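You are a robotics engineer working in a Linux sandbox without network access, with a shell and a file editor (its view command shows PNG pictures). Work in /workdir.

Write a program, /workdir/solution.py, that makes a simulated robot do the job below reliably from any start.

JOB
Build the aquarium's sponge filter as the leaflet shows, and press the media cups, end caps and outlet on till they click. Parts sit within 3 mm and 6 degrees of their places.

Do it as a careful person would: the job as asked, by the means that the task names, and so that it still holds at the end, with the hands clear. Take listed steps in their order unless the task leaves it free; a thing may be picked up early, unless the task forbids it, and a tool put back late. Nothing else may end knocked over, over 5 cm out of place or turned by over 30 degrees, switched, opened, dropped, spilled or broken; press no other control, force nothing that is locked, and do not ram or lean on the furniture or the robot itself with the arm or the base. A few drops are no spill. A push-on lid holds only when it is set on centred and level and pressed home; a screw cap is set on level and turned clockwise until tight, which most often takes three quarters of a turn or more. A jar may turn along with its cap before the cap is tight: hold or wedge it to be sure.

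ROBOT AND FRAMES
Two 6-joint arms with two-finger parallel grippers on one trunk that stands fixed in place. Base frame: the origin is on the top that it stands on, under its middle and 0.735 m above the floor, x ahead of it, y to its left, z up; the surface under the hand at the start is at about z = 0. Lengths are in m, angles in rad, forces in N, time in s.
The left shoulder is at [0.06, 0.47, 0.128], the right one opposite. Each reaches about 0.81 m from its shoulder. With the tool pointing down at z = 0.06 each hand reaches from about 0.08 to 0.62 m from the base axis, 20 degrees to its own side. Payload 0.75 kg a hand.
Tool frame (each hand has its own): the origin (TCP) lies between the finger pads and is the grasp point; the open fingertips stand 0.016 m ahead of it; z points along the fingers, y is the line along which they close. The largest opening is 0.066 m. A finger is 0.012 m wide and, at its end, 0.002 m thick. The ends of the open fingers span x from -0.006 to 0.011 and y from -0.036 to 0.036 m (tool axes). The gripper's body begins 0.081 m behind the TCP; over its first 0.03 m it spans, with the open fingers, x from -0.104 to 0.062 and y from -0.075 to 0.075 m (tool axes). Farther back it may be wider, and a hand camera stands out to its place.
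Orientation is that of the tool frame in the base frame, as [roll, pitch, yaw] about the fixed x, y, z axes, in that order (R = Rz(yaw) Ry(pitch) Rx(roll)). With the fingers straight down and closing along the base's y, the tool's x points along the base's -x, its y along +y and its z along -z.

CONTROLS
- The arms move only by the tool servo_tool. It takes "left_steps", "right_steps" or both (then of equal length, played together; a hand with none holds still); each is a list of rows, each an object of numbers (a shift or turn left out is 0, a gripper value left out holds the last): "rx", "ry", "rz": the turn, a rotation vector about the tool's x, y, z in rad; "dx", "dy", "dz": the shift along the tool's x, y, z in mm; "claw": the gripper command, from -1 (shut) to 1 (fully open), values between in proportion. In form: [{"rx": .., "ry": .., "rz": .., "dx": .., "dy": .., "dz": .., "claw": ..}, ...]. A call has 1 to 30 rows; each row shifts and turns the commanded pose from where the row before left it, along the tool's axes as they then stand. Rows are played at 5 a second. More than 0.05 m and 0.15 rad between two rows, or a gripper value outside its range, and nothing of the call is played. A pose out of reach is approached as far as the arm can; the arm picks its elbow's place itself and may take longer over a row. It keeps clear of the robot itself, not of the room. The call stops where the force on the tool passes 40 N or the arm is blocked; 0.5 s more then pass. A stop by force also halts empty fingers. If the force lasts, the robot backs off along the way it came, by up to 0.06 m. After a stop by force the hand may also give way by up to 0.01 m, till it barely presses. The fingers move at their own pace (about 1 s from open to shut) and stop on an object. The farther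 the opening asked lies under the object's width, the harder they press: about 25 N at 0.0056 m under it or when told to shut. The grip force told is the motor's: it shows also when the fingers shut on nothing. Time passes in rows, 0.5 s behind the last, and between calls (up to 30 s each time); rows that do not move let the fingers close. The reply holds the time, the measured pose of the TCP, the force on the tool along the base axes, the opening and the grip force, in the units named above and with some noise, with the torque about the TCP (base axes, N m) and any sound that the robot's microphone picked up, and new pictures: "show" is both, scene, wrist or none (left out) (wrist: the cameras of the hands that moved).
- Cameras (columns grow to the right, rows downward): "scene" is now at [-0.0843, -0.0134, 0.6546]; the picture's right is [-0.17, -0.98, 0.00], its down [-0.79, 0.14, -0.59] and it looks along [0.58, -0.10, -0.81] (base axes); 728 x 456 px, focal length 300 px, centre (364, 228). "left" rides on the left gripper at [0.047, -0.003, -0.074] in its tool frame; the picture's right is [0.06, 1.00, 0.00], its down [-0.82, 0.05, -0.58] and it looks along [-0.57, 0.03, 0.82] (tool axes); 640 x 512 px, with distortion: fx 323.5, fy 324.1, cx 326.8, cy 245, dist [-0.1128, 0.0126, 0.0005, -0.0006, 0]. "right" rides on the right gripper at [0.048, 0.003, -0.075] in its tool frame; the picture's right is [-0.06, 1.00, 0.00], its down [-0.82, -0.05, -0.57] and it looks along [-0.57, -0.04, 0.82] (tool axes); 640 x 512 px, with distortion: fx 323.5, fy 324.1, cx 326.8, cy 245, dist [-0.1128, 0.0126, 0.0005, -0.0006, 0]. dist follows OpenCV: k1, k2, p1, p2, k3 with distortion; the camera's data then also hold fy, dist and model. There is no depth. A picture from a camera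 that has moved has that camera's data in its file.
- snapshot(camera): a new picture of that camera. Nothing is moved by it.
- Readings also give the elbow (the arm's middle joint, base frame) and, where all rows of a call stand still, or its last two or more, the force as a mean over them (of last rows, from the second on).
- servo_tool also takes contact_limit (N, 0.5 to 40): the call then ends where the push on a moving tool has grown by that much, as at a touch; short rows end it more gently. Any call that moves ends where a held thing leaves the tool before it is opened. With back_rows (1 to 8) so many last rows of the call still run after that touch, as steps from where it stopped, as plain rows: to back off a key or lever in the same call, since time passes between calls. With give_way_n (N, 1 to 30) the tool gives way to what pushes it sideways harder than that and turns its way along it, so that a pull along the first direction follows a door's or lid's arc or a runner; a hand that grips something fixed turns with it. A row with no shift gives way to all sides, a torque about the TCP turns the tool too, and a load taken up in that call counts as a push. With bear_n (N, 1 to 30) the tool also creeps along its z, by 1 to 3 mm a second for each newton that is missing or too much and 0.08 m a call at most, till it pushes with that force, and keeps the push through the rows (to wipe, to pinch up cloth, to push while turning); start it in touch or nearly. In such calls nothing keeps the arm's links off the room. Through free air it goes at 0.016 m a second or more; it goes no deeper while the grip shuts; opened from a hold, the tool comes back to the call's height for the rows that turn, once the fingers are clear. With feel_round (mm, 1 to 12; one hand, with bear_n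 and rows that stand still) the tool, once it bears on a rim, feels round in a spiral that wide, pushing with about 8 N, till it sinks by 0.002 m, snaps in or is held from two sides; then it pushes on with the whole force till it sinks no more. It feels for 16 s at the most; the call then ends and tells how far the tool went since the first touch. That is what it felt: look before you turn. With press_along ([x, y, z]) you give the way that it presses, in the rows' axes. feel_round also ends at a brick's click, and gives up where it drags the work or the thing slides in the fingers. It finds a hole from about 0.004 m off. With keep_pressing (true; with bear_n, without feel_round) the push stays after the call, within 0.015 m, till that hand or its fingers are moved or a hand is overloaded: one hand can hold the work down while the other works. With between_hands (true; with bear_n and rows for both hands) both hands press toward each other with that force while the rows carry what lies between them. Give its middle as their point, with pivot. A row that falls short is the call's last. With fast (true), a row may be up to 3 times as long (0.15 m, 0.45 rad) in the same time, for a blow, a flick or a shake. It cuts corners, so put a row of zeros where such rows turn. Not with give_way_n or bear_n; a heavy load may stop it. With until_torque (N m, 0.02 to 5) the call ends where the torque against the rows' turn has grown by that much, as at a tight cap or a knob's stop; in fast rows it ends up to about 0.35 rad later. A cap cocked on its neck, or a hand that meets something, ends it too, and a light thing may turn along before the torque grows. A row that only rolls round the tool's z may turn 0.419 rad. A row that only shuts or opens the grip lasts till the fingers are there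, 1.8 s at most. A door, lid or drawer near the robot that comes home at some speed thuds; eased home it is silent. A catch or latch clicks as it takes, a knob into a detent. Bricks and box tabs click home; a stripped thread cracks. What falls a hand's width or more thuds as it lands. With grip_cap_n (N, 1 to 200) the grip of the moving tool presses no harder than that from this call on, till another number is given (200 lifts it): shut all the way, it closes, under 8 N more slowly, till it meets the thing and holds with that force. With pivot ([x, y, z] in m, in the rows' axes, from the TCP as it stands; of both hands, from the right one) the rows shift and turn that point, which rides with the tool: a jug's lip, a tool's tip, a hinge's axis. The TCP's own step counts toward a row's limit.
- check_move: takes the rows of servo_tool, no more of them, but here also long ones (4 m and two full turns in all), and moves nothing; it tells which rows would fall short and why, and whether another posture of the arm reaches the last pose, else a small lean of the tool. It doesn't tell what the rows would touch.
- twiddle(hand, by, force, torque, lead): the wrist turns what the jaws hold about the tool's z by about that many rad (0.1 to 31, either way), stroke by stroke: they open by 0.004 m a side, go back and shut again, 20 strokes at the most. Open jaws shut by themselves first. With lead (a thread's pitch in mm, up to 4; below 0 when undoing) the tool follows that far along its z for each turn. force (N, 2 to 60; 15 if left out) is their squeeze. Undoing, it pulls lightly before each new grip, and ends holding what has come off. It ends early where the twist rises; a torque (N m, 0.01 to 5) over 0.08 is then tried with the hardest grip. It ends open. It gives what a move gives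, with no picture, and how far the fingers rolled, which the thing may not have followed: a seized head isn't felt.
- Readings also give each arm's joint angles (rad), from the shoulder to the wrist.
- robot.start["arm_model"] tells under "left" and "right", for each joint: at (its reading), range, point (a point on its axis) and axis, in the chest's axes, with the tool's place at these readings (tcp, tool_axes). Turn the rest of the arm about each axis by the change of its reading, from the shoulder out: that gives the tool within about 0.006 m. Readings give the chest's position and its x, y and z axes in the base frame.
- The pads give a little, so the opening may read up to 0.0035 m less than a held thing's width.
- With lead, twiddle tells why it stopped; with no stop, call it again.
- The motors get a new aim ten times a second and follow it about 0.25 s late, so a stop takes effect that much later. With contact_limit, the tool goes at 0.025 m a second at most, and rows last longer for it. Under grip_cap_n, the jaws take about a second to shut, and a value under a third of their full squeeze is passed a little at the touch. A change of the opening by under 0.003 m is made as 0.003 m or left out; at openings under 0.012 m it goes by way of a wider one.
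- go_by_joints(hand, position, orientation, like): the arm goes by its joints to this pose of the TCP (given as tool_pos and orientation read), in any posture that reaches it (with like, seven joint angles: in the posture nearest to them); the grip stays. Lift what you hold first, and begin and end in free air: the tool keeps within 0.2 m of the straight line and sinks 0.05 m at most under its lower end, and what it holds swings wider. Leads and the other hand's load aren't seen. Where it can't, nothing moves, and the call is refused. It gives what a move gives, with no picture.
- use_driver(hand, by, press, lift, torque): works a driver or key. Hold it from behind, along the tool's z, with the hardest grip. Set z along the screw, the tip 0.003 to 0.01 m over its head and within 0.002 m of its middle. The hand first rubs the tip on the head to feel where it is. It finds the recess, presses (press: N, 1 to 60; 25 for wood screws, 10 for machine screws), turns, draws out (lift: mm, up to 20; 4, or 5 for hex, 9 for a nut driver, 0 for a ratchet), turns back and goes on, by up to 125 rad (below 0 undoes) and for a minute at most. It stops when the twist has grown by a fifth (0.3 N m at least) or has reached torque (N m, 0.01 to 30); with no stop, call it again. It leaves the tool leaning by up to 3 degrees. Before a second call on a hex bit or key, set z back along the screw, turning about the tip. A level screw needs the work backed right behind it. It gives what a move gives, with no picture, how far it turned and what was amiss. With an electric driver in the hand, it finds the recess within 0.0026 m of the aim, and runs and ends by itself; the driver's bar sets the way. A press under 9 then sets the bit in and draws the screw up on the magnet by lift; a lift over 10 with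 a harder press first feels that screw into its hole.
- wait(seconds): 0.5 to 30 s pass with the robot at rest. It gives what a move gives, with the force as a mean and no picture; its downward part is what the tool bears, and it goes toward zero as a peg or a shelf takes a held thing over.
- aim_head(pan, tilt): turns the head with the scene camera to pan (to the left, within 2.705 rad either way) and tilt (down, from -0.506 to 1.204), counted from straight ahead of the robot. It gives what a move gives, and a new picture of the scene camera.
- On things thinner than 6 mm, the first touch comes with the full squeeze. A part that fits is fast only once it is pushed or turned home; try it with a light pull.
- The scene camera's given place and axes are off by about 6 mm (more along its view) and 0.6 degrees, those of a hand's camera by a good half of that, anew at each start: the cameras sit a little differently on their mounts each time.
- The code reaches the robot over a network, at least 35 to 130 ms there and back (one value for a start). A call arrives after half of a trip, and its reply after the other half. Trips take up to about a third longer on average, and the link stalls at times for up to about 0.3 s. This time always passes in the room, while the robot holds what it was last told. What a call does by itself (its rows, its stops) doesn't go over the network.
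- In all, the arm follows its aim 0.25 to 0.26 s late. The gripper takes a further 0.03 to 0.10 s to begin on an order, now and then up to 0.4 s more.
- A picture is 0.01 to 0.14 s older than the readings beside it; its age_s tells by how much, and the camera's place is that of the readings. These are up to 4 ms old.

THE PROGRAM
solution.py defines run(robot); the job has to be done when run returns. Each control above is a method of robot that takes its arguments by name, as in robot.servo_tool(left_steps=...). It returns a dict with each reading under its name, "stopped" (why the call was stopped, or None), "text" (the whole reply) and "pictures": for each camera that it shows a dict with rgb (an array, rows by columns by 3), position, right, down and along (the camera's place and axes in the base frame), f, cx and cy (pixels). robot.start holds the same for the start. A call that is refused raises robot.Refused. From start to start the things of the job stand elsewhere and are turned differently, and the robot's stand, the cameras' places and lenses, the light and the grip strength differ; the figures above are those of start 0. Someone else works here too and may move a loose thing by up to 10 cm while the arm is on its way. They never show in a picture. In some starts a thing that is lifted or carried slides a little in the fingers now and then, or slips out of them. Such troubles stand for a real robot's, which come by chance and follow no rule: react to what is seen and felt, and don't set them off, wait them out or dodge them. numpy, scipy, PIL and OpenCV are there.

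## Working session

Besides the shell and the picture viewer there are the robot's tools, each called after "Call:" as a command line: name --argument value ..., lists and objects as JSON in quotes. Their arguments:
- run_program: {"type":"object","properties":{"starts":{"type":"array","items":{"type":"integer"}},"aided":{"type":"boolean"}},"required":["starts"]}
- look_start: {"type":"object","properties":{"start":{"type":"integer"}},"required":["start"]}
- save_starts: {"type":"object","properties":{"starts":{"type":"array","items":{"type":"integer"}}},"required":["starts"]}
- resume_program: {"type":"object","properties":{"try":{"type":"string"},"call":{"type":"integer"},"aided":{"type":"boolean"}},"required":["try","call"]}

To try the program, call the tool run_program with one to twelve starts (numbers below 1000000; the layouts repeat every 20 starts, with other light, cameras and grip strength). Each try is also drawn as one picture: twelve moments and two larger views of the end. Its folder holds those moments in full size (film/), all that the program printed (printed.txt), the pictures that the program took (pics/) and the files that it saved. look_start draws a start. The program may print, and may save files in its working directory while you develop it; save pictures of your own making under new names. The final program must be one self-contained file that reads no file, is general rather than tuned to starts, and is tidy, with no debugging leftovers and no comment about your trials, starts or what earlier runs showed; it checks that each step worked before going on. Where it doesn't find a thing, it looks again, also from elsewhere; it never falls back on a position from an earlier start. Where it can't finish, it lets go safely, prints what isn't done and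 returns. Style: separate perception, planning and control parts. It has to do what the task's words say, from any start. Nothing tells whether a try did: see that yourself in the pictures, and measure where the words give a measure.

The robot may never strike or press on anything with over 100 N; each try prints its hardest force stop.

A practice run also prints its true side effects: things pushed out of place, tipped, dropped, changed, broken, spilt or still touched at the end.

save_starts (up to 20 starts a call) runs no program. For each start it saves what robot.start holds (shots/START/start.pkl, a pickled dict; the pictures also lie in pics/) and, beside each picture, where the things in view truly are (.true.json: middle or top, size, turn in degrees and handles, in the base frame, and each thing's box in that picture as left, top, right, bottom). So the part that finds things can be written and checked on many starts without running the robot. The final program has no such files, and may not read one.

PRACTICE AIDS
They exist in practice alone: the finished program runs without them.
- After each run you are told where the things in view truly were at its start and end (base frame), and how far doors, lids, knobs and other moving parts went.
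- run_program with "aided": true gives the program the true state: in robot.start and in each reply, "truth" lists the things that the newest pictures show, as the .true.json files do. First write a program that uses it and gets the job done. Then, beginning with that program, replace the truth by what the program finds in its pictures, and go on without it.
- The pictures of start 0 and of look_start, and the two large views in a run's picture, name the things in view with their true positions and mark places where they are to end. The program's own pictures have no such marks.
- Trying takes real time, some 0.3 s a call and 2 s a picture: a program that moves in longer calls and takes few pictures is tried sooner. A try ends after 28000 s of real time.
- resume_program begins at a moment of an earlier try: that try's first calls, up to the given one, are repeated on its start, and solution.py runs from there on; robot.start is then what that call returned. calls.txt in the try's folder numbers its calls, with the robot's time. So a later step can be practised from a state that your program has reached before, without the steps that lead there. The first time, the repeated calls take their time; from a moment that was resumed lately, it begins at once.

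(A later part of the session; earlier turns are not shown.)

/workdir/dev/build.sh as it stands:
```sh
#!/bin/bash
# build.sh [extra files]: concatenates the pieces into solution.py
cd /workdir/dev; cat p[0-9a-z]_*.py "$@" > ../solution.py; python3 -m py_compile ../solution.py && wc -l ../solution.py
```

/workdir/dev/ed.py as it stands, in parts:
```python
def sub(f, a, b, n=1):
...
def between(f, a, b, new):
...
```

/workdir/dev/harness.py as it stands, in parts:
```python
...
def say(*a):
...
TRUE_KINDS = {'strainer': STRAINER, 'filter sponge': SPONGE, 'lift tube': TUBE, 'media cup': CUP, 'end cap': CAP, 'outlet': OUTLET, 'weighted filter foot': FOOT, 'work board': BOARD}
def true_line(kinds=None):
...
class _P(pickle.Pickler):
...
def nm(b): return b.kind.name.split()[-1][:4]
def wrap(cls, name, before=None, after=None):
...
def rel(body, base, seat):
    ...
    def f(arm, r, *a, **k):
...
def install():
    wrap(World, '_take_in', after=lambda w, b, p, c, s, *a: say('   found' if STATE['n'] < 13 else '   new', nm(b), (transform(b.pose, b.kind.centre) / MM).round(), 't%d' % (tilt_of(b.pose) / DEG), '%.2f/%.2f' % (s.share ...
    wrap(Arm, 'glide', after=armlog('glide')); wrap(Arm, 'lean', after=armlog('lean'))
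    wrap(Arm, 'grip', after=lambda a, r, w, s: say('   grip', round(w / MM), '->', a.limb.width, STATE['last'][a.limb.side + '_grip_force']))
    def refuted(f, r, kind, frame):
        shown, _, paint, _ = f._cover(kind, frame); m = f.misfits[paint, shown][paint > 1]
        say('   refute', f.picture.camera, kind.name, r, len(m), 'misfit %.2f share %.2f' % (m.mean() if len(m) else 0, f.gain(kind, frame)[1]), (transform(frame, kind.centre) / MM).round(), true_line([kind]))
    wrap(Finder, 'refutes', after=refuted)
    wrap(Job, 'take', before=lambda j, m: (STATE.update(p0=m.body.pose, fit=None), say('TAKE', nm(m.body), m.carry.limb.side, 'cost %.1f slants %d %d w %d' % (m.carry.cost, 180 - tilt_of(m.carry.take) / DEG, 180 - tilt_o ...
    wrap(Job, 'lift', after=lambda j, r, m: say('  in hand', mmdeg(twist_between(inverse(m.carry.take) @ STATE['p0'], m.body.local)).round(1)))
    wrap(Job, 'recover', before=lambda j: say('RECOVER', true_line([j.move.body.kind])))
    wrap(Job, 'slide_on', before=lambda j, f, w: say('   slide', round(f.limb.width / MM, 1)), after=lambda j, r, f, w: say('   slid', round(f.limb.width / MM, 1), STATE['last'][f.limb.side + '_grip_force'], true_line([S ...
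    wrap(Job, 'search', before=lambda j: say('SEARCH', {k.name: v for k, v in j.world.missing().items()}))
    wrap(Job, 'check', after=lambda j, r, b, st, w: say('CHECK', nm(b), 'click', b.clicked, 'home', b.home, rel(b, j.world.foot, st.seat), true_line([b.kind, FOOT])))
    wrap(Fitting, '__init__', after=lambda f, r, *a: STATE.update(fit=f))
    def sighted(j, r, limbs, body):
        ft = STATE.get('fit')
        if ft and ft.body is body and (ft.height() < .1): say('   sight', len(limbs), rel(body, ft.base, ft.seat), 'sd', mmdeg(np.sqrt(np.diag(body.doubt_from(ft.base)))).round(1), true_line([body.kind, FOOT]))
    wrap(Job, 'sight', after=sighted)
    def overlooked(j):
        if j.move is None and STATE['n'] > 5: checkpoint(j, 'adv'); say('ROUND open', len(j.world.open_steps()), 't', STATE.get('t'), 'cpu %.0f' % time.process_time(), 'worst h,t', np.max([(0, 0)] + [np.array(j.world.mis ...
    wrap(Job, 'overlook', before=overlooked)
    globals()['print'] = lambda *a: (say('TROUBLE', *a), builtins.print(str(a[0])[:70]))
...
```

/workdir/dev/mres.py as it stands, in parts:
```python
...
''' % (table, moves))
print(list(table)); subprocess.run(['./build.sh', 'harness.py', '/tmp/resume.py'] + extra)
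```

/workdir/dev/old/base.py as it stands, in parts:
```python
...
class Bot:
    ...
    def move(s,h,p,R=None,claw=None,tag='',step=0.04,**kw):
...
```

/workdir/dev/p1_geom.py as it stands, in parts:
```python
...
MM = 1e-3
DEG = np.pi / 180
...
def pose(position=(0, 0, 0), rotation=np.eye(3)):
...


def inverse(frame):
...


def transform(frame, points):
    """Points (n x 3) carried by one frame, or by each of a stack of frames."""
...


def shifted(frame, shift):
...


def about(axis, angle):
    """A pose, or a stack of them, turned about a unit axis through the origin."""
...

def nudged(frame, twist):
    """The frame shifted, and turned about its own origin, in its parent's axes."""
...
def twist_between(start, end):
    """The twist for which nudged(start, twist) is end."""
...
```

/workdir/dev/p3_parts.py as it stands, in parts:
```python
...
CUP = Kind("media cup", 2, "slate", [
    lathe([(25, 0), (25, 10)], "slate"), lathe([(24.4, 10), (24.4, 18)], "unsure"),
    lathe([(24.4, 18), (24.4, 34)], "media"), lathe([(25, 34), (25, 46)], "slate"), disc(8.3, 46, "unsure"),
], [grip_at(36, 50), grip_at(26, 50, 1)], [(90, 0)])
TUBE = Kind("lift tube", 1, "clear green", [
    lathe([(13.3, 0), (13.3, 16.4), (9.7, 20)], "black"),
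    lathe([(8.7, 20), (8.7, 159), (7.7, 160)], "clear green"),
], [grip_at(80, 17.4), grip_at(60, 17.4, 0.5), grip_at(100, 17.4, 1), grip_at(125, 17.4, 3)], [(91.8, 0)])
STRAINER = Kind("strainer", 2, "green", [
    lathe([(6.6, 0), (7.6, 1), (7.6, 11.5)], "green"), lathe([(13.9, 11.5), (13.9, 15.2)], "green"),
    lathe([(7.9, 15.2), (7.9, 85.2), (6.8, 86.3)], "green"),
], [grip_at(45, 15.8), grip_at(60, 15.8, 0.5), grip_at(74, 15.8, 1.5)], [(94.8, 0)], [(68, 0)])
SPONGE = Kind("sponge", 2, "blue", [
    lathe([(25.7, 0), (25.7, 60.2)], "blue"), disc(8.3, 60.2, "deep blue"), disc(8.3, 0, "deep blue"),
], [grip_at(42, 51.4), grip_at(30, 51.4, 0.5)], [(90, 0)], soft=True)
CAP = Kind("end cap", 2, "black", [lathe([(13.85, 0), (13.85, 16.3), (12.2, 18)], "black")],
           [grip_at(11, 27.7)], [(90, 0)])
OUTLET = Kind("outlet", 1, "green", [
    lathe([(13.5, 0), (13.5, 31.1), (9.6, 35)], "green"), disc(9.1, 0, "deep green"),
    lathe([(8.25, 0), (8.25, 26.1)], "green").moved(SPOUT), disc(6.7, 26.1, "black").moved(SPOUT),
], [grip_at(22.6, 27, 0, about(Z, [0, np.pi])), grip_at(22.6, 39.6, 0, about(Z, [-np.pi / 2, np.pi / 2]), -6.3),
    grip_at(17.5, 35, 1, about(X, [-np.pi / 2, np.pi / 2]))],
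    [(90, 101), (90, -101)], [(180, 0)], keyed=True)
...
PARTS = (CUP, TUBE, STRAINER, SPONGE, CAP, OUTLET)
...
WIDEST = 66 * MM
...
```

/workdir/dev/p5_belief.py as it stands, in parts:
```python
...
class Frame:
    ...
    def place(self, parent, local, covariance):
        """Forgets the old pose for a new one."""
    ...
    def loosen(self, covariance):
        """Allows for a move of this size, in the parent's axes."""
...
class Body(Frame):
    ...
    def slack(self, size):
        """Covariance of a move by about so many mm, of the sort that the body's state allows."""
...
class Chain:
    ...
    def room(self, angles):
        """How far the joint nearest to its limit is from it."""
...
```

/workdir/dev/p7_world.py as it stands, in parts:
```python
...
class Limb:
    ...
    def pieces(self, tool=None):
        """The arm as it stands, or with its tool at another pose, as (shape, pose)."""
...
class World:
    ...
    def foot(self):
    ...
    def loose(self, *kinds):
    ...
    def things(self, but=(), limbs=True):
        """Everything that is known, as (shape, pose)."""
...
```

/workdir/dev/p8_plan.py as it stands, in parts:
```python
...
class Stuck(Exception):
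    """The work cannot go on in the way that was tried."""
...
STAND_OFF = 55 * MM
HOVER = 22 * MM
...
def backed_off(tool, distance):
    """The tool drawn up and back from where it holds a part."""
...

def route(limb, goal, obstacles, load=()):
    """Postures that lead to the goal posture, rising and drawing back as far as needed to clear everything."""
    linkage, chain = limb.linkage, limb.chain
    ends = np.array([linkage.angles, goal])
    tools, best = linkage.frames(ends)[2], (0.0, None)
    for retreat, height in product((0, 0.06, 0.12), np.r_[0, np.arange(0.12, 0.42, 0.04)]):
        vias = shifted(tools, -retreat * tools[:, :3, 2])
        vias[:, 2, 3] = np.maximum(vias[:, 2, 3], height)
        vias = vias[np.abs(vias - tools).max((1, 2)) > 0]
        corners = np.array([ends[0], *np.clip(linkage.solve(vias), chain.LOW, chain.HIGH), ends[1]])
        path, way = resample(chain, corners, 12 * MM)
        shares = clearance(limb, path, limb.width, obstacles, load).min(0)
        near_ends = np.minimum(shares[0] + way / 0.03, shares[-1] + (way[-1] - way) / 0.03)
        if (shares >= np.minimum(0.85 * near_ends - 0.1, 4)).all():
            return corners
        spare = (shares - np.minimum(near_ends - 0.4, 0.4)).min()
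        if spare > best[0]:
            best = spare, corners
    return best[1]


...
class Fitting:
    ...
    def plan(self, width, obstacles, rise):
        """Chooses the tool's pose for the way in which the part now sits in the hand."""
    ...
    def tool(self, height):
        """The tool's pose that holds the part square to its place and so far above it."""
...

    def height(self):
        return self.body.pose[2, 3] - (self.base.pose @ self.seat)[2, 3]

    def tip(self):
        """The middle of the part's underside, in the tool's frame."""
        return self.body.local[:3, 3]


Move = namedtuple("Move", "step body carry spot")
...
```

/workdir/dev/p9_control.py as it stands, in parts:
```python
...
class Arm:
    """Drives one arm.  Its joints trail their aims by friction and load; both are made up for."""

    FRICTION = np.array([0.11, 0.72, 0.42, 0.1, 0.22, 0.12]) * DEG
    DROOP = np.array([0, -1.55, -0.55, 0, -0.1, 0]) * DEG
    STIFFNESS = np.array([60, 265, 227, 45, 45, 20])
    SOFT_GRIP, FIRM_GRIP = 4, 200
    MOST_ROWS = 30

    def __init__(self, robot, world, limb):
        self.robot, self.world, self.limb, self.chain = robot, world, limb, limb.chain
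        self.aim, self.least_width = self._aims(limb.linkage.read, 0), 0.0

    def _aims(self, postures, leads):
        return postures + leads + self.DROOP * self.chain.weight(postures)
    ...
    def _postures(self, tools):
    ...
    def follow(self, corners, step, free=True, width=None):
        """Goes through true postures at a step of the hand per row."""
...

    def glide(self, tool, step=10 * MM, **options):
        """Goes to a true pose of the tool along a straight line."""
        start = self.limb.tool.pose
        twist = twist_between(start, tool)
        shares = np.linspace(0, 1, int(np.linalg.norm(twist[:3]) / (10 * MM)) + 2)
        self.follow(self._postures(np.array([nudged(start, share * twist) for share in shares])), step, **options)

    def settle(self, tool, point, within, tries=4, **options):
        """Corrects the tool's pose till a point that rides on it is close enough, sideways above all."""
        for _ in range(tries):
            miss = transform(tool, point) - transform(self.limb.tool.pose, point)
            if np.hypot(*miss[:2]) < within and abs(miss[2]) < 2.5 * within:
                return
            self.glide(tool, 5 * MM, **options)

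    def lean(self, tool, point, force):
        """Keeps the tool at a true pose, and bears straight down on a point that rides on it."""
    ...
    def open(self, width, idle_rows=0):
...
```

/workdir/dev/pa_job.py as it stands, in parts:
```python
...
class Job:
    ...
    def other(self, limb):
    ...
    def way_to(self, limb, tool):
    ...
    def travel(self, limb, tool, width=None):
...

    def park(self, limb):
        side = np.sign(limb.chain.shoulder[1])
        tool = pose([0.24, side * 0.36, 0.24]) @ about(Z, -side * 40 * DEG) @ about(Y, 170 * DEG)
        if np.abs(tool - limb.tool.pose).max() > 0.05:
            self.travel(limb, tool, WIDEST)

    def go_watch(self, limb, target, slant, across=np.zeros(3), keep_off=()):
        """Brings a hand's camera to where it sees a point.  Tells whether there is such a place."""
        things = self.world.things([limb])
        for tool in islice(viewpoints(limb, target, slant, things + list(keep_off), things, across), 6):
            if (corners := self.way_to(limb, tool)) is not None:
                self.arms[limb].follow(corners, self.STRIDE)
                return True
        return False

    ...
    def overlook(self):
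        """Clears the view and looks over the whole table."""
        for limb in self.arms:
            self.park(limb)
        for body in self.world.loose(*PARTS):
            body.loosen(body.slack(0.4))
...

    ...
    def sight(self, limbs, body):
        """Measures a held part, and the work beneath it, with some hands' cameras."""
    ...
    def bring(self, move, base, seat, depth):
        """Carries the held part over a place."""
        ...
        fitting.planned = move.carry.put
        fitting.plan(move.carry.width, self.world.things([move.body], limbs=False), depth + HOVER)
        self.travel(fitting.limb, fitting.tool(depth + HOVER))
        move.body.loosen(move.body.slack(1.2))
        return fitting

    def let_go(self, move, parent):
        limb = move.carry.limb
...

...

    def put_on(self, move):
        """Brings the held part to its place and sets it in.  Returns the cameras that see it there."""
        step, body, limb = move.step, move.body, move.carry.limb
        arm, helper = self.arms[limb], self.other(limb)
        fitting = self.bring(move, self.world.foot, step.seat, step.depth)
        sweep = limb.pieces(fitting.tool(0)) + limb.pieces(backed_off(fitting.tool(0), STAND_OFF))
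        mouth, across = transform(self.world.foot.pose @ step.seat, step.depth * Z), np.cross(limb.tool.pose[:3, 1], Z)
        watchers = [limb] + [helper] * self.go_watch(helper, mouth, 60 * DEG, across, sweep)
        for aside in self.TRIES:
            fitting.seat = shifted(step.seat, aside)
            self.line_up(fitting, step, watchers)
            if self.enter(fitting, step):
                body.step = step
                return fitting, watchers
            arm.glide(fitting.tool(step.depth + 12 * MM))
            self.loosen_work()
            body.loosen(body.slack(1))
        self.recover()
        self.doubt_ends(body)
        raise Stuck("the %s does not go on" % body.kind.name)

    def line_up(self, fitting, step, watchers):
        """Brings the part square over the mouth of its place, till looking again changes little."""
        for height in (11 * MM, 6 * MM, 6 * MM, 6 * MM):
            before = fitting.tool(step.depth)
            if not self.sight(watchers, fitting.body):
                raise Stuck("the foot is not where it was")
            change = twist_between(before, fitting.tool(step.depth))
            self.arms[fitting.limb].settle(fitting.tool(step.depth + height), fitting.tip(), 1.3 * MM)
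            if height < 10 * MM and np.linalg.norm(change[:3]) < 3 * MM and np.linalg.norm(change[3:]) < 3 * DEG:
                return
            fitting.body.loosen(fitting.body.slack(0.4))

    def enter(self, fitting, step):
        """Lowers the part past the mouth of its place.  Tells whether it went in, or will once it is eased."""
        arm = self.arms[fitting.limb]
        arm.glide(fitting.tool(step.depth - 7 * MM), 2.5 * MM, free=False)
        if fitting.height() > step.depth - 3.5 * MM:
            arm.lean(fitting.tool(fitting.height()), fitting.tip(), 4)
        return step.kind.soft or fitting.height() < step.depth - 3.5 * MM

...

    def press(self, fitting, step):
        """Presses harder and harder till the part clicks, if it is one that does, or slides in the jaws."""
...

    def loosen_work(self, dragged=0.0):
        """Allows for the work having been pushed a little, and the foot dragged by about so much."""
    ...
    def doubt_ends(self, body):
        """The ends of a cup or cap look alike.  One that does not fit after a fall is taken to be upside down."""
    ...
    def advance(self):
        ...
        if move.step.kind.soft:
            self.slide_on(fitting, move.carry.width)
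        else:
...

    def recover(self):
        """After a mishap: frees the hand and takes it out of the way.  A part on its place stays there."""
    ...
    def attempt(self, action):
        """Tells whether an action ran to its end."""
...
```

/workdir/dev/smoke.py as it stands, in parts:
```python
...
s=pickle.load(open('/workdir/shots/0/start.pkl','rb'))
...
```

```bash
cd /workdir/dev; cp -r /workdir/dev /workdir/keep/dev041 2>/dev/null; cat > /tmp/e.py <<'E'
from ed import *
sub('p9_control.py', "SOFT_GRIP, FIRM_GRIP = 4, 200", "SOFT_GRIP, FIRM_GRIP = 1.5, 200")
between('p9_control.py', '    def glide(self, tool', '    def settle(', '''    def glide(self, tool, step=10 * MM, **options):
        """Goes to a true pose of the tool along a straight line, or as far as the joints can follow that."""
        start = self.limb.tool.pose
        twist = twist_between(start, tool)
        count = max(np.linalg.norm(twist[:3]) / (10 * MM), np.linalg.norm(twist[3:]) / (5 * DEG))
        shares = np.linspace(0, 1, int(count) + 2)
        postures = self._postures(np.array([nudged(start, share * twist) for share in shares]))
        rooms, leaps = self.chain.room(postures), np.abs(np.diff(postures, axis=0)).max(1)
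        sound = (rooms[1:] >= min(rooms[0], -6 * DEG)) & (leaps < 45 * DEG)
        if sound[0]:
            self.follow(postures[:1 + np.argmin(np.r_[sound, False])], step, **options)

''')
sub('p8_plan.py', '''def route(limb, goal, obstacles, load=()):
    """Postures that lead to the goal posture, rising and drawing back as far as needed to clear everything."""
    linkage, chain = limb.linkage, limb.chain
''', '''def parking(limb):
    """Where a hand waits, out of the way and out of the view."""
    side = np.sign(limb.chain.shoulder[1])
    return pose([0.24, side * 0.36, 0.24]) @ about(Z, -side * 40 * DEG) @ about(Y, 170 * DEG)


def route(limb, goal, obstacles, load=()):
    """Postures that lead to the goal posture, rising and drawing back as far as needed to clear everything."""
    linkage, chain = limb.linkage, limb.chain
    if chain.room(goal) < -6 * DEG:
        return None
''')
between('p8_plan.py', '    def height(self):', '    def tip(self):', '''    def height(self):
        return self.body.pose[2, 3] - (self.base.pose @ self.seat)[2, 3]

    def miss(self):
        """How far the part's underside is to one side of its place."""
        return np.linalg.norm((self.body.pose - self.base.pose @ self.seat)[:2, 3])

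''')
between('pa_job.py', '    def park(self, limb):', '    def go_watch(', '''    def park(self, limb):
        """Takes a hand out of the way; one that is hemmed in draws back first."""
        if np.abs(parking(limb) - limb.tool.pose).max() > 0.05:
            if self.way_to(limb, parking(limb)) is None:
                self.arms[limb].glide(backed_off(limb.tool.pose, STAND_OFF))
            self.travel(limb, parking(limb), WIDEST)

    def park_both(self):
        if not all([self.attempt(partial(self.park, limb)) for limb in self.arms]):
            raise Stuck("the hands are not clear")

''')
sub('pa_job.py', '''        for limb in self.arms:
            self.park(limb)
        for body in self.world.loose(*PARTS):''', '''        self.park_both()
        for body in self.world.loose(*PARTS):''')
sub('pa_job.py', '''            self.recover()
        for limb in self.arms:
            self.park(limb)
''', '''            self.recover()
        self.park_both()
''')
sub('pa_job.py', '''        fitting.plan(move.carry.width, self.world.things([move.body], limbs=False), depth + HOVER)
''', '''        if fitting.plan(move.carry.width, self.world.things([move.body], limbs=False), depth + HOVER) == np.inf:
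            self.doubt_hold(fitting, move.carry.put)
''')
sub('pa_job.py', '''    def let_go(self, move, parent):''', '''    def doubt_hold(self, fitting, intended):
        """Gives up a fitting for which the hand would have to turn far from the pose that was planned."""
        if np.linalg.norm(twist_between(intended, fitting.tool(0))[3:]) > 15 * DEG:
            raise Stuck("the %s has turned in the hand" % fitting.body.kind.name)

    def let_go(self, move, parent):''')
between('pa_job.py', '    def put_on(self, move):', '    def press(self', '''    def put_on(self, move):
        """Brings the held part to its place.  Returns the fitting, and the hands that watch it."""
        step, limb, helper = move.step, move.carry.limb, self.other(move.carry.limb)
        fitting = self.bring(move, self.world.foot, step.seat, step.depth)
        sweep = limb.pieces(fitting.tool(0)) + limb.pieces(backed_off(fitting.tool(0), STAND_OFF))
        mouth, across = transform(self.world.foot.pose @ step.seat, step.depth * Z), np.cross(limb.tool.pose[:3, 1], Z)
        watchers = [limb] + [helper] * self.go_watch(helper, mouth, 60 * DEG, across, sweep)
        if not (self.poise if step.kind.soft else self.insert)(fitting, step, watchers):
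            self.recover()
            self.doubt_ends(move.body)
            raise Stuck("the %s does not go on" % step.kind.name)
        move.body.step = step
        return fitting, watchers

    def aim(self, fitting, watchers):
        """Looks at a held part and its place.  Tells whether that has changed little in where the hand has to be."""
        before = fitting.tool(0)
        if not self.sight(watchers, fitting.body):
            raise Stuck("the foot is not where it was")
        self.doubt_hold(fitting, fitting.planned)
        change = twist_between(before, fitting.tool(0))
        return np.linalg.norm(change[:3]) < 3 * MM and np.linalg.norm(change[3:]) < 3 * DEG

    def line_up(self, fitting, step, watchers):
        """Brings the part square over the mouth of its place, till looking again changes little."""
        for height in (11 * MM, 6 * MM, 6 * MM, 6 * MM):
            steady = self.aim(fitting, watchers)
            self.arms[fitting.limb].settle(fitting.tool(step.depth + height), fitting.tip(), 1.3 * MM)
            if steady and height < 10 * MM:
                return
            fitting.body.loosen(fitting.body.slack(0.4))

    def insert(self, fitting, step, watchers):
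        """Lowers a hard part past the mouth of its place, if need be a little aside.  Tells whether it went in."""
        arm, inside = self.arms[fitting.limb], step.depth - 3.5 * MM
        for aside in self.TRIES:
            fitting.seat = shifted(step.seat, aside)
            self.line_up(fitting, step, watchers)
            arm.glide(fitting.tool(step.depth - 7 * MM), 2.5 * MM, free=False)
            if fitting.height() > inside:
                arm.lean(fitting.tool(fitting.height()), fitting.tip(), 4)
            if fitting.height() <= inside:
                return True
            arm.glide(fitting.tool(step.depth + 12 * MM))
            self.loosen_work()
            fitting.body.loosen(fitting.body.slack(1))
        return False

    def poise(self, fitting, step, watchers):
        """Holds a soft part close over its shaft, to which its squashed bore is shut.  Tells whether it is centred."""
        self.line_up(fitting, step, watchers)
        for within in np.linspace(1.2, 2.4, 7) * MM:
            self.arms[fitting.limb].settle(fitting.tool(step.depth + 2 * MM), fitting.tip(), 0.75 * within)
            fitting.body.loosen(fitting.body.slack(0.3))
            self.aim(fitting, watchers)
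            if fitting.miss() < within and fitting.height() < step.depth + 5 * MM:
                return True
        return False

    def slide_on(self, fitting, step, width):
        """Takes a soft part down its shaft.  While it is not yet on that, the jaws ease, and guide it as it slides."""
        arm = self.arms[fitting.limb]
        if fitting.height() < step.depth - 7 * MM and fitting.limb.width > width - 4 * MM:
            arm.glide(fitting.tool(3 * MM), 5 * MM, free=False)
        else:
            arm.open(width + 2 * MM, idle_rows=5)

''')
sub('pa_job.py', "self.slide_on(fitting, move.carry.width)", "self.slide_on(fitting, move.step, move.carry.width)")
sub('harness.py', "before=lambda j, f, w: say('   slide', round(f.limb.width / MM, 1)), after=lambda j, r, f, w:", "before=lambda j, f, s, w: say('   slide', round(f.limb.width / MM, 1), rel(f.body, f.base, s.seat), true_line([SPONGE, STRAINER])), after=lambda j, r, f, s, w:")
sub('harness.py', "    wrap(Job, 'sight', after=sighted)", '''    def biased(j, r, limbs, body):
        ft = STATE.get('fit'); st = j.move.step; w = j.world
        if not (ft and ft.body is body and ft.base is w.foot and STATE['truth'] and ft.height() < st.depth + 25 * MM): return
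        hk = {STRAINER: CUP, SPONGE: STRAINER, CAP: STRAINER, OUTLET: TUBE}.get(body.kind)
        host = [b for b in w.bodies if b.kind is hk and b.step and abs(b.step.seat[1, 3] - st.seat[1, 3]) < 0.01]
        def tr(kind, p):
            c = [t for t in STATE['truth'] if TRUE_KINDS.get(t['name']) is kind]
            return min(c, key=lambda t: np.linalg.norm(np.array(t['centre']) - p)) if c else None
        if not host: return
        host = host[0]; c = transform(body.pose, body.kind.centre); tb = tr(body.kind, c); th = tr(hk, transform(host.pose, hk.centre))
        if not tb or not th or th['tilt'] or body.kind is OUTLET and False: return
        mouth = transform(st.seat, st.depth * Z); byfoot = transform(w.foot.pose, mouth); byhost = transform(host.pose @ inverse(host.step.seat), mouth)
        true = np.array(tb['centre']) - np.array(th['centre'])
        say('   BIAS', nm(body), ft.limb.side, len(limbs), *((true - (c - byfoot))[:2] / MM).round(1), *((true - (c - byhost))[:2] / MM).round(1))
    wrap(Job, 'sight', after=sighted); wrap(Job, 'sight', after=biased)''')
E
PYTHONPATH=. python3 /tmp/e.py; grep -n "^from\|^import" p1_geom.py; cat smoke.py; sed -n '/def __init__(self, start):/,$p' p7_world.py | sed -n '1,250p' | grep -n "def " 
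```

```text
9:import copy
10:from collections import Counter, namedtuple
11:from dataclasses import dataclass
12:from functools import cache
13:from itertools import islice, product
15:import cv2
16:import numpy as np
17:from scipy import ndimage
18:from scipy.linalg import block_diag
19:from scipy.spatial import ConvexHull
20:from scipy.spatial.transform import Rotation
# replays the first calls of an earlier run through solution.py, to catch plain errors
import os,sys,pickle,runpy,json; os.environ['OPENBLAS_NUM_THREADS']='1'; os.makedirs('/tmp/sm',exist_ok=True); os.chdir('/tmp/sm'); os.system('rm -f say.txt')
s=pickle.load(open('/workdir/shots/0/start.pkl','rb'))
class R:
    start=s; Refused=KeyError; n=0
    def servo_tool(self,**k):
        self.n+=1
        if self.n>3: raise SystemExit('smoke ok')
        return {**s,'stopped':None}
    def snapshot(self,camera): return s
try: runpy.run_path('/workdir/solution.py')['run'](R())
finally: os.system('tail -n 3 say.txt 2>/dev/null | cut -c1-200')
1:    def __init__(self, start):
6:    def read(self, reply):
12:    def of_kind(self, kind):
16:    def foot(self):
19:    def work(self):
23:    def part_on(self, step):
26:    def open_steps(self):
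29:    def vacancies(self):
34:    def misfit(self, body, step):
40:    def engaged(self, body, step):
45:    def sits(self, body, within):
50:    def fast(self, body):
57:    def loose(self, *kinds):
60:    def missing(self):
63:    def shape_of(self, body):
74:    def things(self, but=(), limbs=True):
81:    def over(body, spots, margin=0.0):
88:    def level(self, kind, spots):
99:    def camera_of(self, picture):
110:    def scenery(self, camera, but=()):
115:    def match(self, picture, camera, frame, shape, others, slack=np.zeros((6, 6))):
133:    def calibrate(self, picture):
140:    def observe(self, picture, bodies):
153:    def in_plain_view(self, picture, body, match):
158:    def contradicts(self, picture, body, match):
162:    def plainness(picture, camera, body):
172:    def review(self, picture, afresh=(), margin=0.0):
201:        def region(spots):
217:    def _take_in(self, picture, camera, sighting, seen, body):
```

```bash
cd /workdir/dev; sed -i 's/^from functools import cache$/from functools import cache, partial/' p1_geom.py; sed -n '/def engaged/,/def loose/p' p7_world.py; ./build.sh harness.py && python3 smoke.py; cat sum.sh
```

```text
    def engaged(self, body, step):
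        """Whether a part has gone past the mouth of a place."""
        aside, height, tilt, _ = self.misfit(body, step)
        return body.kind is step.kind and aside < 9 * MM and -5 * MM < height < step.depth - 3 * MM and tilt < 12 * DEG

    def sits(self, body, within):
        """Whether a fitted part stands straight, and no higher than this above its place."""
        _, height, tilt, _ = self.misfit(body, body.step)
        return height < within and tilt < 5 * DEG

    def fast(self, body):
        """Whether a fitted part is kept on its place, by its click or by another part that sits on it."""
        if body.step is None:
            return False
        offsets = [(other.step.seat - body.step.seat)[1:3, 3] for other in self.bodies if other.step]
        return body.clicked or any(aside == 0 and above > 0 for aside, above in offsets)

    def loose(self, *kinds):
2352 ../solution.py
[0]   see left !spon:1.00/165/6.2 tube:0.90/179/4.8
[0]   see right foot:0.95/393/4.6 spon:1.00/160/6.0
[3]   see scene boar:0.99/378/4.3
#!/bin/bash
# sum.sh run: one block per try: drops, where the part landed, troubles
for d in /workdir/runs/$1_*; do echo "== $(basename $d) clicks $(grep -c 'heard: snap' $d/say.txt) $(grep ROUND $d/say.txt | tail -1 | cut -d' ' -f1-6)"
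grep -h "CHAOS DROP\|TROUBLE\|RECOVER\|Error" $d/say.txt | grep -v "chaos drop\|not done" | cut -c1-${W:-120} | awk '{k=$0; sub(/^\[[0-9]+\] /,"",k); if(k!=p) print; p=k}' | head -${N:-14}; done
```

```bash
cd /workdir/dev; sed -i 's/if fitting.height() < step.depth - 7 \* MM and fitting.limb.width/if fitting.height() < step.depth - 3 * MM and fitting.limb.width/' pa_job.py; ./build.sh harness.py && python3 smoke.py | tail -1
```

```text
2352 ../solution.py
[3]   see scene boar:0.99/378/4.3
```

Call:
run_program --starts '[220,221,222,223,224,225,226,227,228,229,230,231]' --aided true

```text
start 220: the program ran to its end; ended at 962 s after 406 calls; force stops 0; side effects: none; picture: runs/042_start220/film.png
truly, at the start (base frame, m): strainer middle [0.288, 0.119, 0.052], turned -114.0 degrees; filter sponge middle [0.346, 0.266, 0.039], turned -109.0 degrees; strainer middle [0.416, -0.15, 0.052], turned 152.0 degrees; filter sponge middle [0.386, -0.336, 0.039], turned 97.0 degrees; lift tube middle [0.469, 0.055, 0.089], turned -90.0 degrees; media cup middle [0.486, 0.121, 0.032], turned 167.0 degrees; end cap middle [0.44, 0.271, 0.018], turned 98.0 degrees; media cup middle [0.301, -0.163, 0.032], turned -56.0 degrees; end cap middle [0.293, -0.323, 0.018], turned -134.0 degrees; outlet middle [0.476, -0.123, 0.021], turned 94.0 degrees; weighted filter foot middle [0.34, -0.015, 0.026], turned -90.0 degrees; work board middle [0.362, -0.015, 0.012], turned -90.0 degrees; leaflet middle [0.643, -0.093, 0.133], turned -89.0 degrees
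truly, at the end (base frame, m): filter sponge middle [0.339, 0.05, 0.113], turned 32.0 degrees; filter sponge middle [0.338, -0.079, 0.113], turned -21.0 degrees; lift tube middle [0.338, -0.015, 0.113], turned -112.0 degrees; media cup middle [0.338, -0.079, 0.056], turned 146.0 degrees; end cap middle [0.339, 0.05, 0.152], turned 5.0 degrees; media cup middle [0.339, 0.049, 0.056], turned -26.0 degrees; end cap middle [0.338, -0.078, 0.152], turned -49.0 degrees; outlet middle [0.332, -0.015, 0.199], turned -89.0 degrees; weighted filter foot middle [0.339, -0.015, 0.026], turned -90.0 degrees; work board middle [0.362, -0.015, 0.012], turned -90.0 degrees

start 221: the program ran to its end; ended at 907 s after 391 calls; force stops 0; side effects: none; picture: runs/042_start221/film.png
truly, at the start (base frame, m): strainer middle [0.494, -0.144, 0.052], turned -117.0 degrees; filter sponge middle [0.422, 0.326, 0.039], turned -179.0 degrees; strainer middle [0.412, -0.146, 0.052], turned -29.0 degrees; filter sponge middle [0.341, -0.263, 0.039], turned -89.0 degrees; lift tube middle [0.469, 0.055, 0.089], turned -90.0 degrees; media cup middle [0.345, 0.153, 0.032], turned 41.0 degrees; end cap middle [0.372, 0.27, 0.018], turned -11.0 degrees; media cup middle [0.286, -0.163, 0.032], turned 108.0 degrees; end cap middle [0.437, -0.353, 0.018], turned 145.0 degrees; outlet middle [0.415, -0.1, 0.021], turned -3.0 degrees; weighted filter foot middle [0.34, -0.015, 0.026], turned -90.0 degrees; work board middle [0.362, -0.015, 0.012], turned -90.0 degrees; leaflet middle [0.658, 0.015, 0.133], turned -92.0 degrees
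truly, at the end (base frame, m): filter sponge middle [0.34, 0.048, 0.113], turned -19.0 degrees; filter sponge middle [0.34, -0.08, 0.113], turned 121.0 degrees; lift tube middle [0.34, -0.016, 0.113], turned -114.0 degrees; media cup middle [0.34, 0.048, 0.056], turned 46.0 degrees; end cap middle [0.34, 0.048, 0.152], turned 69.0 degrees; media cup middle [0.34, -0.08, 0.056], turned 65.0 degrees; end cap middle [0.34, -0.08, 0.152], turned 64.0 degrees; outlet middle [0.334, -0.017, 0.199], turned -88.0 degrees; weighted filter foot middle [0.34, -0.016, 0.026], turned -90.0 degrees; work board middle [0.362, -0.015, 0.012], turned -90.0 degrees

start 222: the program ran to its end; ended at 1099 s after 418 calls; force stops 0; side effects: none; picture: runs/042_start222/film.png
truly, at the start (base frame, m): strainer middle [0.484, 0.12, 0.052], turned -166.0 degrees; filter sponge middle [0.36, 0.354, 0.039], turned -90.0 degrees; strainer middle [0.419, -0.113, 0.035], turned -39.0 degrees; filter sponge middle [0.398, -0.252, 0.039], turned -109.0 degrees; lift tube middle [0.469, 0.055, 0.089], turned -90.0 degrees; media cup middle [0.486, 0.19, 0.032], turned 39.0 degrees; end cap middle [0.323, 0.28, 0.018], turned -18.0 degrees; media cup middle [0.278, -0.239, 0.032], turned -164.0 degrees; end cap middle [0.461, -0.328, 0.018], turned 75.0 degrees; outlet middle [0.414, -0.082, 0.021], turned 94.0 degrees; weighted filter foot middle [0.34, -0.015, 0.026], turned -90.0 degrees; work board middle [0.362, -0.015, 0.012], turned -90.0 degrees; leaflet middle [0.654, 0.049, 0.133], turned -89.0 degrees
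truly, at the end (base frame, m): filter sponge middle [0.337, 0.05, 0.113], turned 13.0 degrees; filter sponge middle [0.338, -0.079, 0.113], turned 120.0 degrees; lift tube middle [0.338, -0.015, 0.113], turned -52.0 degrees; media cup middle [0.337, 0.049, 0.056], turned 29.0 degrees; end cap middle [0.337, 0.05, 0.152], turned 29.0 degrees; media cup middle [0.339, -0.079, 0.056], turned -109.0 degrees; end cap middle [0.338, -0.079, 0.152], turned -79.0 degrees; outlet middle [0.332, -0.015, 0.199], turned -88.0 degrees; weighted filter foot middle [0.338, -0.015, 0.026], turned -89.0 degrees; work board middle [0.362, -0.015, 0.012], turned -90.0 degrees
the outlet is not where it was
the outlet is not where it was

start 223: the program ran to its end; ended at 962 s after 446 calls; force stops 0; side effects: none; picture: runs/042_start223/film.png
truly, at the start (base frame, m): strainer middle [0.416, 0.201, 0.052], turned 32.0 degrees; filter sponge middle [0.466, 0.369, 0.039], turned 167.0 degrees; strainer middle [0.454, -0.116, 0.052], turned -16.0 degrees; filter sponge middle [0.449, -0.242, 0.039], turned 113.0 degrees; lift tube middle [0.469, 0.155, 0.089], turned -90.0 degrees; media cup middle [0.484, 0.288, 0.032], turned -158.0 degrees; end cap middle [0.334, 0.361, 0.018], turned -105.0 degrees; media cup middle [0.28, -0.09, 0.032], turned -90.0 degrees; end cap middle [0.283, -0.215, 0.018], turned 91.0 degrees; outlet middle [0.48, -0.045, 0.021], turned -60.0 degrees; weighted filter foot middle [0.34, 0.085, 0.026], turned -90.0 degrees; work board middle [0.362, 0.085, 0.012], turned -90.0 degrees; leaflet middle [0.667, 0.064, 0.133], turned -90.0 degrees
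truly, at the end (base frame, m): filter sponge middle [0.336, 0.15, 0.113], turned 142.0 degrees; filter sponge middle [0.335, 0.021, 0.113], turned 148.0 degrees; lift tube middle [0.336, 0.085, 0.113], turned -101.0 degrees; media cup middle [0.335, 0.022, 0.056], turned 9.0 degrees; end cap middle [0.337, 0.15, 0.152], turned 85.0 degrees; media cup middle [0.337, 0.15, 0.056], turned -72.0 degrees; end cap middle [0.334, 0.021, 0.152], turned 5.0 degrees; outlet middle [0.329, 0.085, 0.199], turned -89.0 degrees; weighted filter foot middle [0.336, 0.086, 0.026], turned -91.0 degrees; work board middle [0.362, 0.085, 0.012], turned -90.0 degrees
the strainer does not go on

start 224: the program ran to its end; ended at 963 s after 408 calls; force stops 0; side effects: none; picture: runs/042_start224/film.png
truly, at the start (base frame, m): strainer middle [0.341, 0.175, 0.052], turned 12.0 degrees; filter sponge middle [0.445, 0.255, 0.039], turned -70.0 degrees; strainer middle [0.288, -0.217, 0.052], turned -66.0 degrees; filter sponge middle [0.447, -0.363, 0.039], turned 39.0 degrees; lift tube middle [0.47, 0.055, 0.089], turned -90.0 degrees; media cup middle [0.487, 0.116, 0.032], turned 84.0 degrees; end cap middle [0.288, 0.325, 0.018], turned -165.0 degrees; media cup middle [0.49, -0.123, 0.032], turned 73.0 degrees; end cap middle [0.516, -0.195, 0.018], turned 166.0 degrees; outlet middle [0.415, -0.078, 0.021], turned 72.0 degrees; weighted filter foot middle [0.34, -0.015, 0.026], turned -90.0 degrees; work board middle [0.362, -0.015, 0.012], turned -90.0 degrees; leaflet middle [0.664, -0.027, 0.133], turned -90.0 degrees
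truly, at the end (base frame, m): filter sponge middle [0.339, 0.049, 0.113], turned -103.0 degrees; filter sponge middle [0.337, -0.078, 0.113], turned 56.0 degrees; lift tube middle [0.338, -0.015, 0.113], turned -71.0 degrees; media cup middle [0.337, -0.079, 0.056], turned 60.0 degrees; end cap middle [0.337, -0.079, 0.152], turned -67.0 degrees; media cup middle [0.339, 0.049, 0.056], turned 110.0 degrees; end cap middle [0.339, 0.049, 0.152], turned -161.0 degrees; outlet middle [0.332, -0.015, 0.199], turned -88.0 degrees; weighted filter foot middle [0.338, -0.015, 0.026], turned -91.0 degrees; work board middle [0.362, -0.015, 0.012], turned -90.0 degrees

start 225: the program ran to its end; ended at 913 s after 369 calls; force stops 0; side effects: none; picture: runs/042_start225/film.png
truly, at the start (base frame, m): strainer middle [0.454, 0.146, 0.052], turned 77.0 degrees; filter sponge middle [0.317, 0.34, 0.039], turned -34.0 degrees; strainer middle [0.486, -0.224, 0.052], turned 41.0 degrees; filter sponge middle [0.373, -0.368, 0.039], turned 110.0 degrees; lift tube middle [0.469, 0.055, 0.089], turned -90.0 degrees; media cup middle [0.312, 0.139, 0.032], turned -70.0 degrees; end cap middle [0.404, 0.277, 0.018], turned -108.0 degrees; media cup middle [0.484, -0.154, 0.032], turned 25.0 degrees; end cap middle [0.31, -0.248, 0.018], turned 51.0 degrees; outlet middle [0.43, -0.024, 0.021], turned 153.0 degrees; weighted filter foot middle [0.34, -0.015, 0.026], turned -90.0 degrees; work board middle [0.362, -0.015, 0.012], turned -90.0 degrees; leaflet middle [0.652, 0.047, 0.133], turned -93.0 degrees
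truly, at the end (base frame, m): filter sponge middle [0.337, 0.049, 0.113], turned 88.0 degrees; filter sponge middle [0.338, -0.08, 0.113], turned -15.0 degrees; lift tube middle [0.338, -0.016, 0.113], turned -116.0 degrees; media cup middle [0.338, 0.049, 0.056], turned -82.0 degrees; end cap middle [0.338, 0.049, 0.152], turned -49.0 degrees; media cup middle [0.338, -0.079, 0.056], turned 136.0 degrees; end cap middle [0.338, -0.079, 0.152], turned -42.0 degrees; outlet middle [0.332, -0.016, 0.199], turned -88.0 degrees; weighted filter foot middle [0.338, -0.015, 0.026], turned -90.0 degrees; work board middle [0.362, -0.015, 0.012], turned -90.0 degrees

start 226: the program ran to its end; ended at 859 s after 367 calls; force stops 0; side effects: none; picture: runs/042_start226/film.png
truly, at the start (base frame, m): strainer middle [0.505, 0.16, 0.052], turned 109.0 degrees; filter sponge middle [0.448, 0.25, 0.039], turned -56.0 degrees; strainer middle [0.417, -0.039, 0.052], turned 65.0 degrees; filter sponge middle [0.354, -0.294, 0.039], turned 29.0 degrees; lift tube middle [0.469, 0.055, 0.089], turned -90.0 degrees; media cup middle [0.279, 0.16, 0.032], turned -90.0 degrees; end cap middle [0.445, 0.325, 0.018], turned 104.0 degrees; media cup middle [0.313, -0.176, 0.032], turned 142.0 degrees; end cap middle [0.514, -0.097, 0.018], turned -18.0 degrees; outlet middle [0.503, -0.039, 0.021], turned -56.0 degrees; weighted filter foot middle [0.339, -0.015, 0.026], turned -90.0 degrees; work board middle [0.362, -0.015, 0.012], turned -90.0 degrees; leaflet middle [0.655, 0.018, 0.133], turned -89.0 degrees
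truly, at the end (base frame, m): filter sponge middle [0.337, 0.047, 0.113], turned -86.0 degrees; filter sponge middle [0.336, -0.081, 0.113], turned -104.0 degrees; lift tube middle [0.337, -0.018, 0.113], turned -136.0 degrees; media cup middle [0.337, 0.046, 0.056], turned -87.0 degrees; end cap middle [0.337, 0.047, 0.152], turned -41.0 degrees; media cup middle [0.336, -0.082, 0.056], turned 151.0 degrees; end cap middle [0.336, -0.081, 0.152], turned -2.0 degrees; outlet middle [0.33, -0.018, 0.199], turned -89.0 degrees; weighted filter foot middle [0.336, -0.018, 0.026], turned -90.0 degrees; work board middle [0.362, -0.015, 0.012], turned -90.0 degrees

start 227: the program ran to its end; ended at 943 s after 394 calls; force stops 0; side effects: none; picture: runs/042_start227/film.png
truly, at the start (base frame, m): strainer middle [0.473, -0.139, 0.052], turned 60.0 degrees; filter sponge middle [0.368, 0.27, 0.039], turned -109.0 degrees; strainer middle [0.35, -0.167, 0.052], turned -177.0 degrees; filter sponge middle [0.389, -0.359, 0.039], turned -15.0 degrees; lift tube middle [0.469, 0.055, 0.089], turned -90.0 degrees; media cup middle [0.33, 0.168, 0.032], turned -133.0 degrees; end cap middle [0.448, 0.28, 0.018], turned -19.0 degrees; media cup middle [0.28, -0.19, 0.032], turned -90.0 degrees; end cap middle [0.478, -0.28, 0.018], turned -137.0 degrees; outlet middle [0.454, -0.084, 0.021], turned -80.0 degrees; weighted filter foot middle [0.34, -0.015, 0.026], turned -90.0 degrees; work board middle [0.362, -0.015, 0.012], turned -90.0 degrees; leaflet middle [0.665, 0.011, 0.133], turned -90.0 degrees
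truly, at the end (base frame, m): filter sponge middle [0.339, 0.047, 0.113], turned 28.0 degrees; filter sponge middle [0.338, -0.082, 0.113], turned 172.0 degrees; lift tube middle [0.339, -0.017, 0.113], turned -68.0 degrees; media cup middle [0.339, 0.047, 0.056], turned -131.0 degrees; end cap middle [0.339, 0.047, 0.152], turned -111.0 degrees; media cup middle [0.338, -0.081, 0.056], turned -82.0 degrees; end cap middle [0.338, -0.082, 0.152], turned 29.0 degrees; outlet middle [0.332, -0.017, 0.199], turned -89.0 degrees; weighted filter foot middle [0.339, -0.017, 0.026], turned -90.0 degrees; work board middle [0.362, -0.015, 0.012], turned -90.0 degrees

start 228: the program ran to its end; ended at 878 s after 374 calls; force stops 0; side effects: none; picture: runs/042_start228/film.png
truly, at the start (base frame, m): strainer middle [0.306, 0.201, 0.052], turned -105.0 degrees; filter sponge middle [0.43, 0.285, 0.039], turned 177.0 degrees; strainer middle [0.495, -0.145, 0.052], turned -129.0 degrees; filter sponge middle [0.451, -0.276, 0.039], turned 24.0 degrees; lift tube middle [0.47, 0.055, 0.089], turned -90.0 degrees; media cup middle [0.464, 0.175, 0.032], turned 57.0 degrees; end cap middle [0.319, 0.312, 0.018], turned 49.0 degrees; media cup middle [0.352, -0.242, 0.032], turned 69.0 degrees; end cap middle [0.356, -0.371, 0.018], turned 113.0 degrees; outlet middle [0.438, -0.165, 0.021], turned 105.0 degrees; weighted filter foot middle [0.34, -0.015, 0.026], turned -90.0 degrees; work board middle [0.362, -0.015, 0.012], turned -90.0 degrees; leaflet middle [0.662, -0.004, 0.133], turned -89.0 degrees
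truly, at the end (base frame, m): filter sponge middle [0.338, 0.046, 0.113], turned -21.0 degrees; filter sponge middle [0.337, -0.083, 0.113], turned 48.0 degrees; lift tube middle [0.337, -0.018, 0.113], turned -64.0 degrees; media cup middle [0.338, 0.046, 0.056], turned 53.0 degrees; end cap middle [0.338, 0.046, 0.152], turned -153.0 degrees; media cup middle [0.337, -0.082, 0.056], turned 89.0 degrees; end cap middle [0.337, -0.083, 0.152], turned -60.0 degrees; outlet middle [0.331, -0.018, 0.199], turned -89.0 degrees; weighted filter foot middle [0.337, -0.018, 0.026], turned -90.0 degrees; work board middle [0.362, -0.015, 0.012], turned -90.0 degrees

start 229: the program ran to its end; ended at 958 s after 387 calls; force stops 0; side effects: none; picture: runs/042_start229/film.png
truly, at the start (base frame, m): strainer middle [0.512, 0.086, 0.052], turned -20.0 degrees; filter sponge middle [0.478, 0.248, 0.039], turned -173.0 degrees; strainer middle [0.311, 0.064, 0.02], turned 135.0 degrees; filter sponge middle [0.41, -0.365, 0.039], turned -54.0 degrees; lift tube middle [0.469, 0.005, 0.089], turned -90.0 degrees; media cup middle [0.298, 0.101, 0.032], turned 80.0 degrees; end cap middle [0.335, 0.192, 0.018], turned 93.0 degrees; media cup middle [0.473, -0.235, 0.032], turned -67.0 degrees; end cap middle [0.317, -0.301, 0.018], turned -91.0 degrees; outlet middle [0.425, -0.122, 0.021], turned 98.0 degrees; weighted filter foot middle [0.34, -0.065, 0.026], turned -90.0 degrees; work board middle [0.362, -0.065, 0.012], turned -90.0 degrees; leaflet middle [0.661, -0.078, 0.133], turned -89.0 degrees
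truly, at the end (base frame, m): filter sponge middle [0.337, 0.0, 0.113], turned 168.0 degrees; filter sponge middle [0.338, -0.128, 0.113], turned 139.0 degrees; lift tube middle [0.338, -0.065, 0.113], turned -114.0 degrees; media cup middle [0.337, 0.0, 0.056], turned 69.0 degrees; end cap middle [0.338, -0.128, 0.152], turned -179.0 degrees; media cup middle [0.338, -0.128, 0.056], turned -47.0 degrees; end cap middle [0.338, 0.0, 0.152], turned 152.0 degrees; outlet middle [0.331, -0.065, 0.199], turned -88.0 degrees; weighted filter foot middle [0.338, -0.064, 0.026], turned -90.0 degrees; work board middle [0.362, -0.065, 0.012], turned -90.0 degrees

start 230: the program ran to its end; ended at 819 s after 355 calls; force stops 0; side effects: none; picture: runs/042_start230/film.png
truly, at the start (base frame, m): strainer middle [0.342, 0.126, 0.052], turned 148.0 degrees; filter sponge middle [0.471, 0.303, 0.039], turned 54.0 degrees; strainer middle [0.487, -0.244, 0.052], turned 169.0 degrees; filter sponge middle [0.462, -0.346, 0.039], turned 152.0 degrees; lift tube middle [0.47, 0.055, 0.089], turned -90.0 degrees; media cup middle [0.49, 0.145, 0.032], turned -43.0 degrees; end cap middle [0.397, 0.316, 0.018], turned 115.0 degrees; media cup middle [0.486, -0.051, 0.032], turned 106.0 degrees; end cap middle [0.287, -0.317, 0.018], turned -132.0 degrees; outlet middle [0.42, -0.235, 0.021], turned 81.0 degrees; weighted filter foot middle [0.34, -0.015, 0.026], turned -90.0 degrees; work board middle [0.362, -0.015, 0.012], turned -90.0 degrees; leaflet middle [0.663, -0.128, 0.133], turned -89.0 degrees
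truly, at the end (base frame, m): filter sponge middle [0.335, 0.048, 0.113], turned 35.0 degrees; filter sponge middle [0.337, -0.081, 0.113], turned 178.0 degrees; lift tube middle [0.336, -0.016, 0.113], turned -116.0 degrees; media cup middle [0.337, -0.08, 0.056], turned -54.0 degrees; end cap middle [0.335, 0.048, 0.152], turned 167.0 degrees; media cup middle [0.335, 0.048, 0.056], turned 125.0 degrees; end cap middle [0.337, -0.08, 0.152], turned 57.0 degrees; outlet middle [0.33, -0.016, 0.199], turned -88.0 degrees; weighted filter foot middle [0.336, -0.016, 0.026], turned -89.0 degrees; work board middle [0.362, -0.015, 0.012], turned -90.0 degrees

start 231: the program ran to its end; ended at 1897 s after 682 calls; force stops 0; side effects: none; picture: runs/042_start231/film.png
truly, at the start (base frame, m): strainer middle [0.33, 0.115, 0.052], turned 103.0 degrees; filter sponge middle [0.31, 0.312, 0.039], turned 135.0 degrees; strainer middle [0.273, -0.088, 0.052], turned -66.0 degrees; filter sponge middle [0.324, -0.341, 0.039], turned -105.0 degrees; lift tube middle [0.469, 0.055, 0.089], turned -90.0 degrees; media cup middle [0.34, 0.178, 0.032], turned -101.0 degrees; end cap middle [0.313, 0.24, 0.018], turned -54.0 degrees; media cup middle [0.475, -0.098, 0.032], turned 42.0 degrees; end cap middle [0.409, -0.342, 0.018], turned 5.0 degrees; outlet middle [0.457, -0.186, 0.021], turned -14.0 degrees; weighted filter foot middle [0.34, -0.015, 0.026], turned -90.0 degrees; work board middle [0.362, -0.015, 0.012], turned -90.0 degrees; leaflet middle [0.659, -0.055, 0.133], turned -91.0 degrees
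truly, at the end (base frame, m): strainer middle [0.338, -0.076, 0.111], turned -113.0 degrees; filter sponge middle [0.338, 0.052, 0.113], turned -80.0 degrees; strainer middle [0.338, 0.052, 0.111], turned -113.0 degrees; filter sponge middle [0.338, -0.076, 0.113], turned 127.0 degrees; lift tube middle [0.338, -0.012, 0.113], turned -165.0 degrees; media cup middle [0.337, -0.076, 0.056], turned -15.0 degrees; end cap middle [0.313, 0.24, 0.018], turned -54.0 degrees; media cup middle [0.338, 0.052, 0.056], turned 49.0 degrees; end cap middle [0.409, -0.342, 0.018], turned 5.0 degrees; outlet middle [0.457, -0.186, 0.021], turned -14.0 degrees; weighted filter foot middle [0.338, -0.012, 0.026], turned -90.0 degrees; work board middle [0.362, -0.015, 0.012], turned -90.0 degrees
the lift tube has been pushed out of its seat
not done: the lift tube is not home on its place
not done: the end cap is not home on its place
not done: the end cap is not home on its place
not done: the outlet is not home on its place
```

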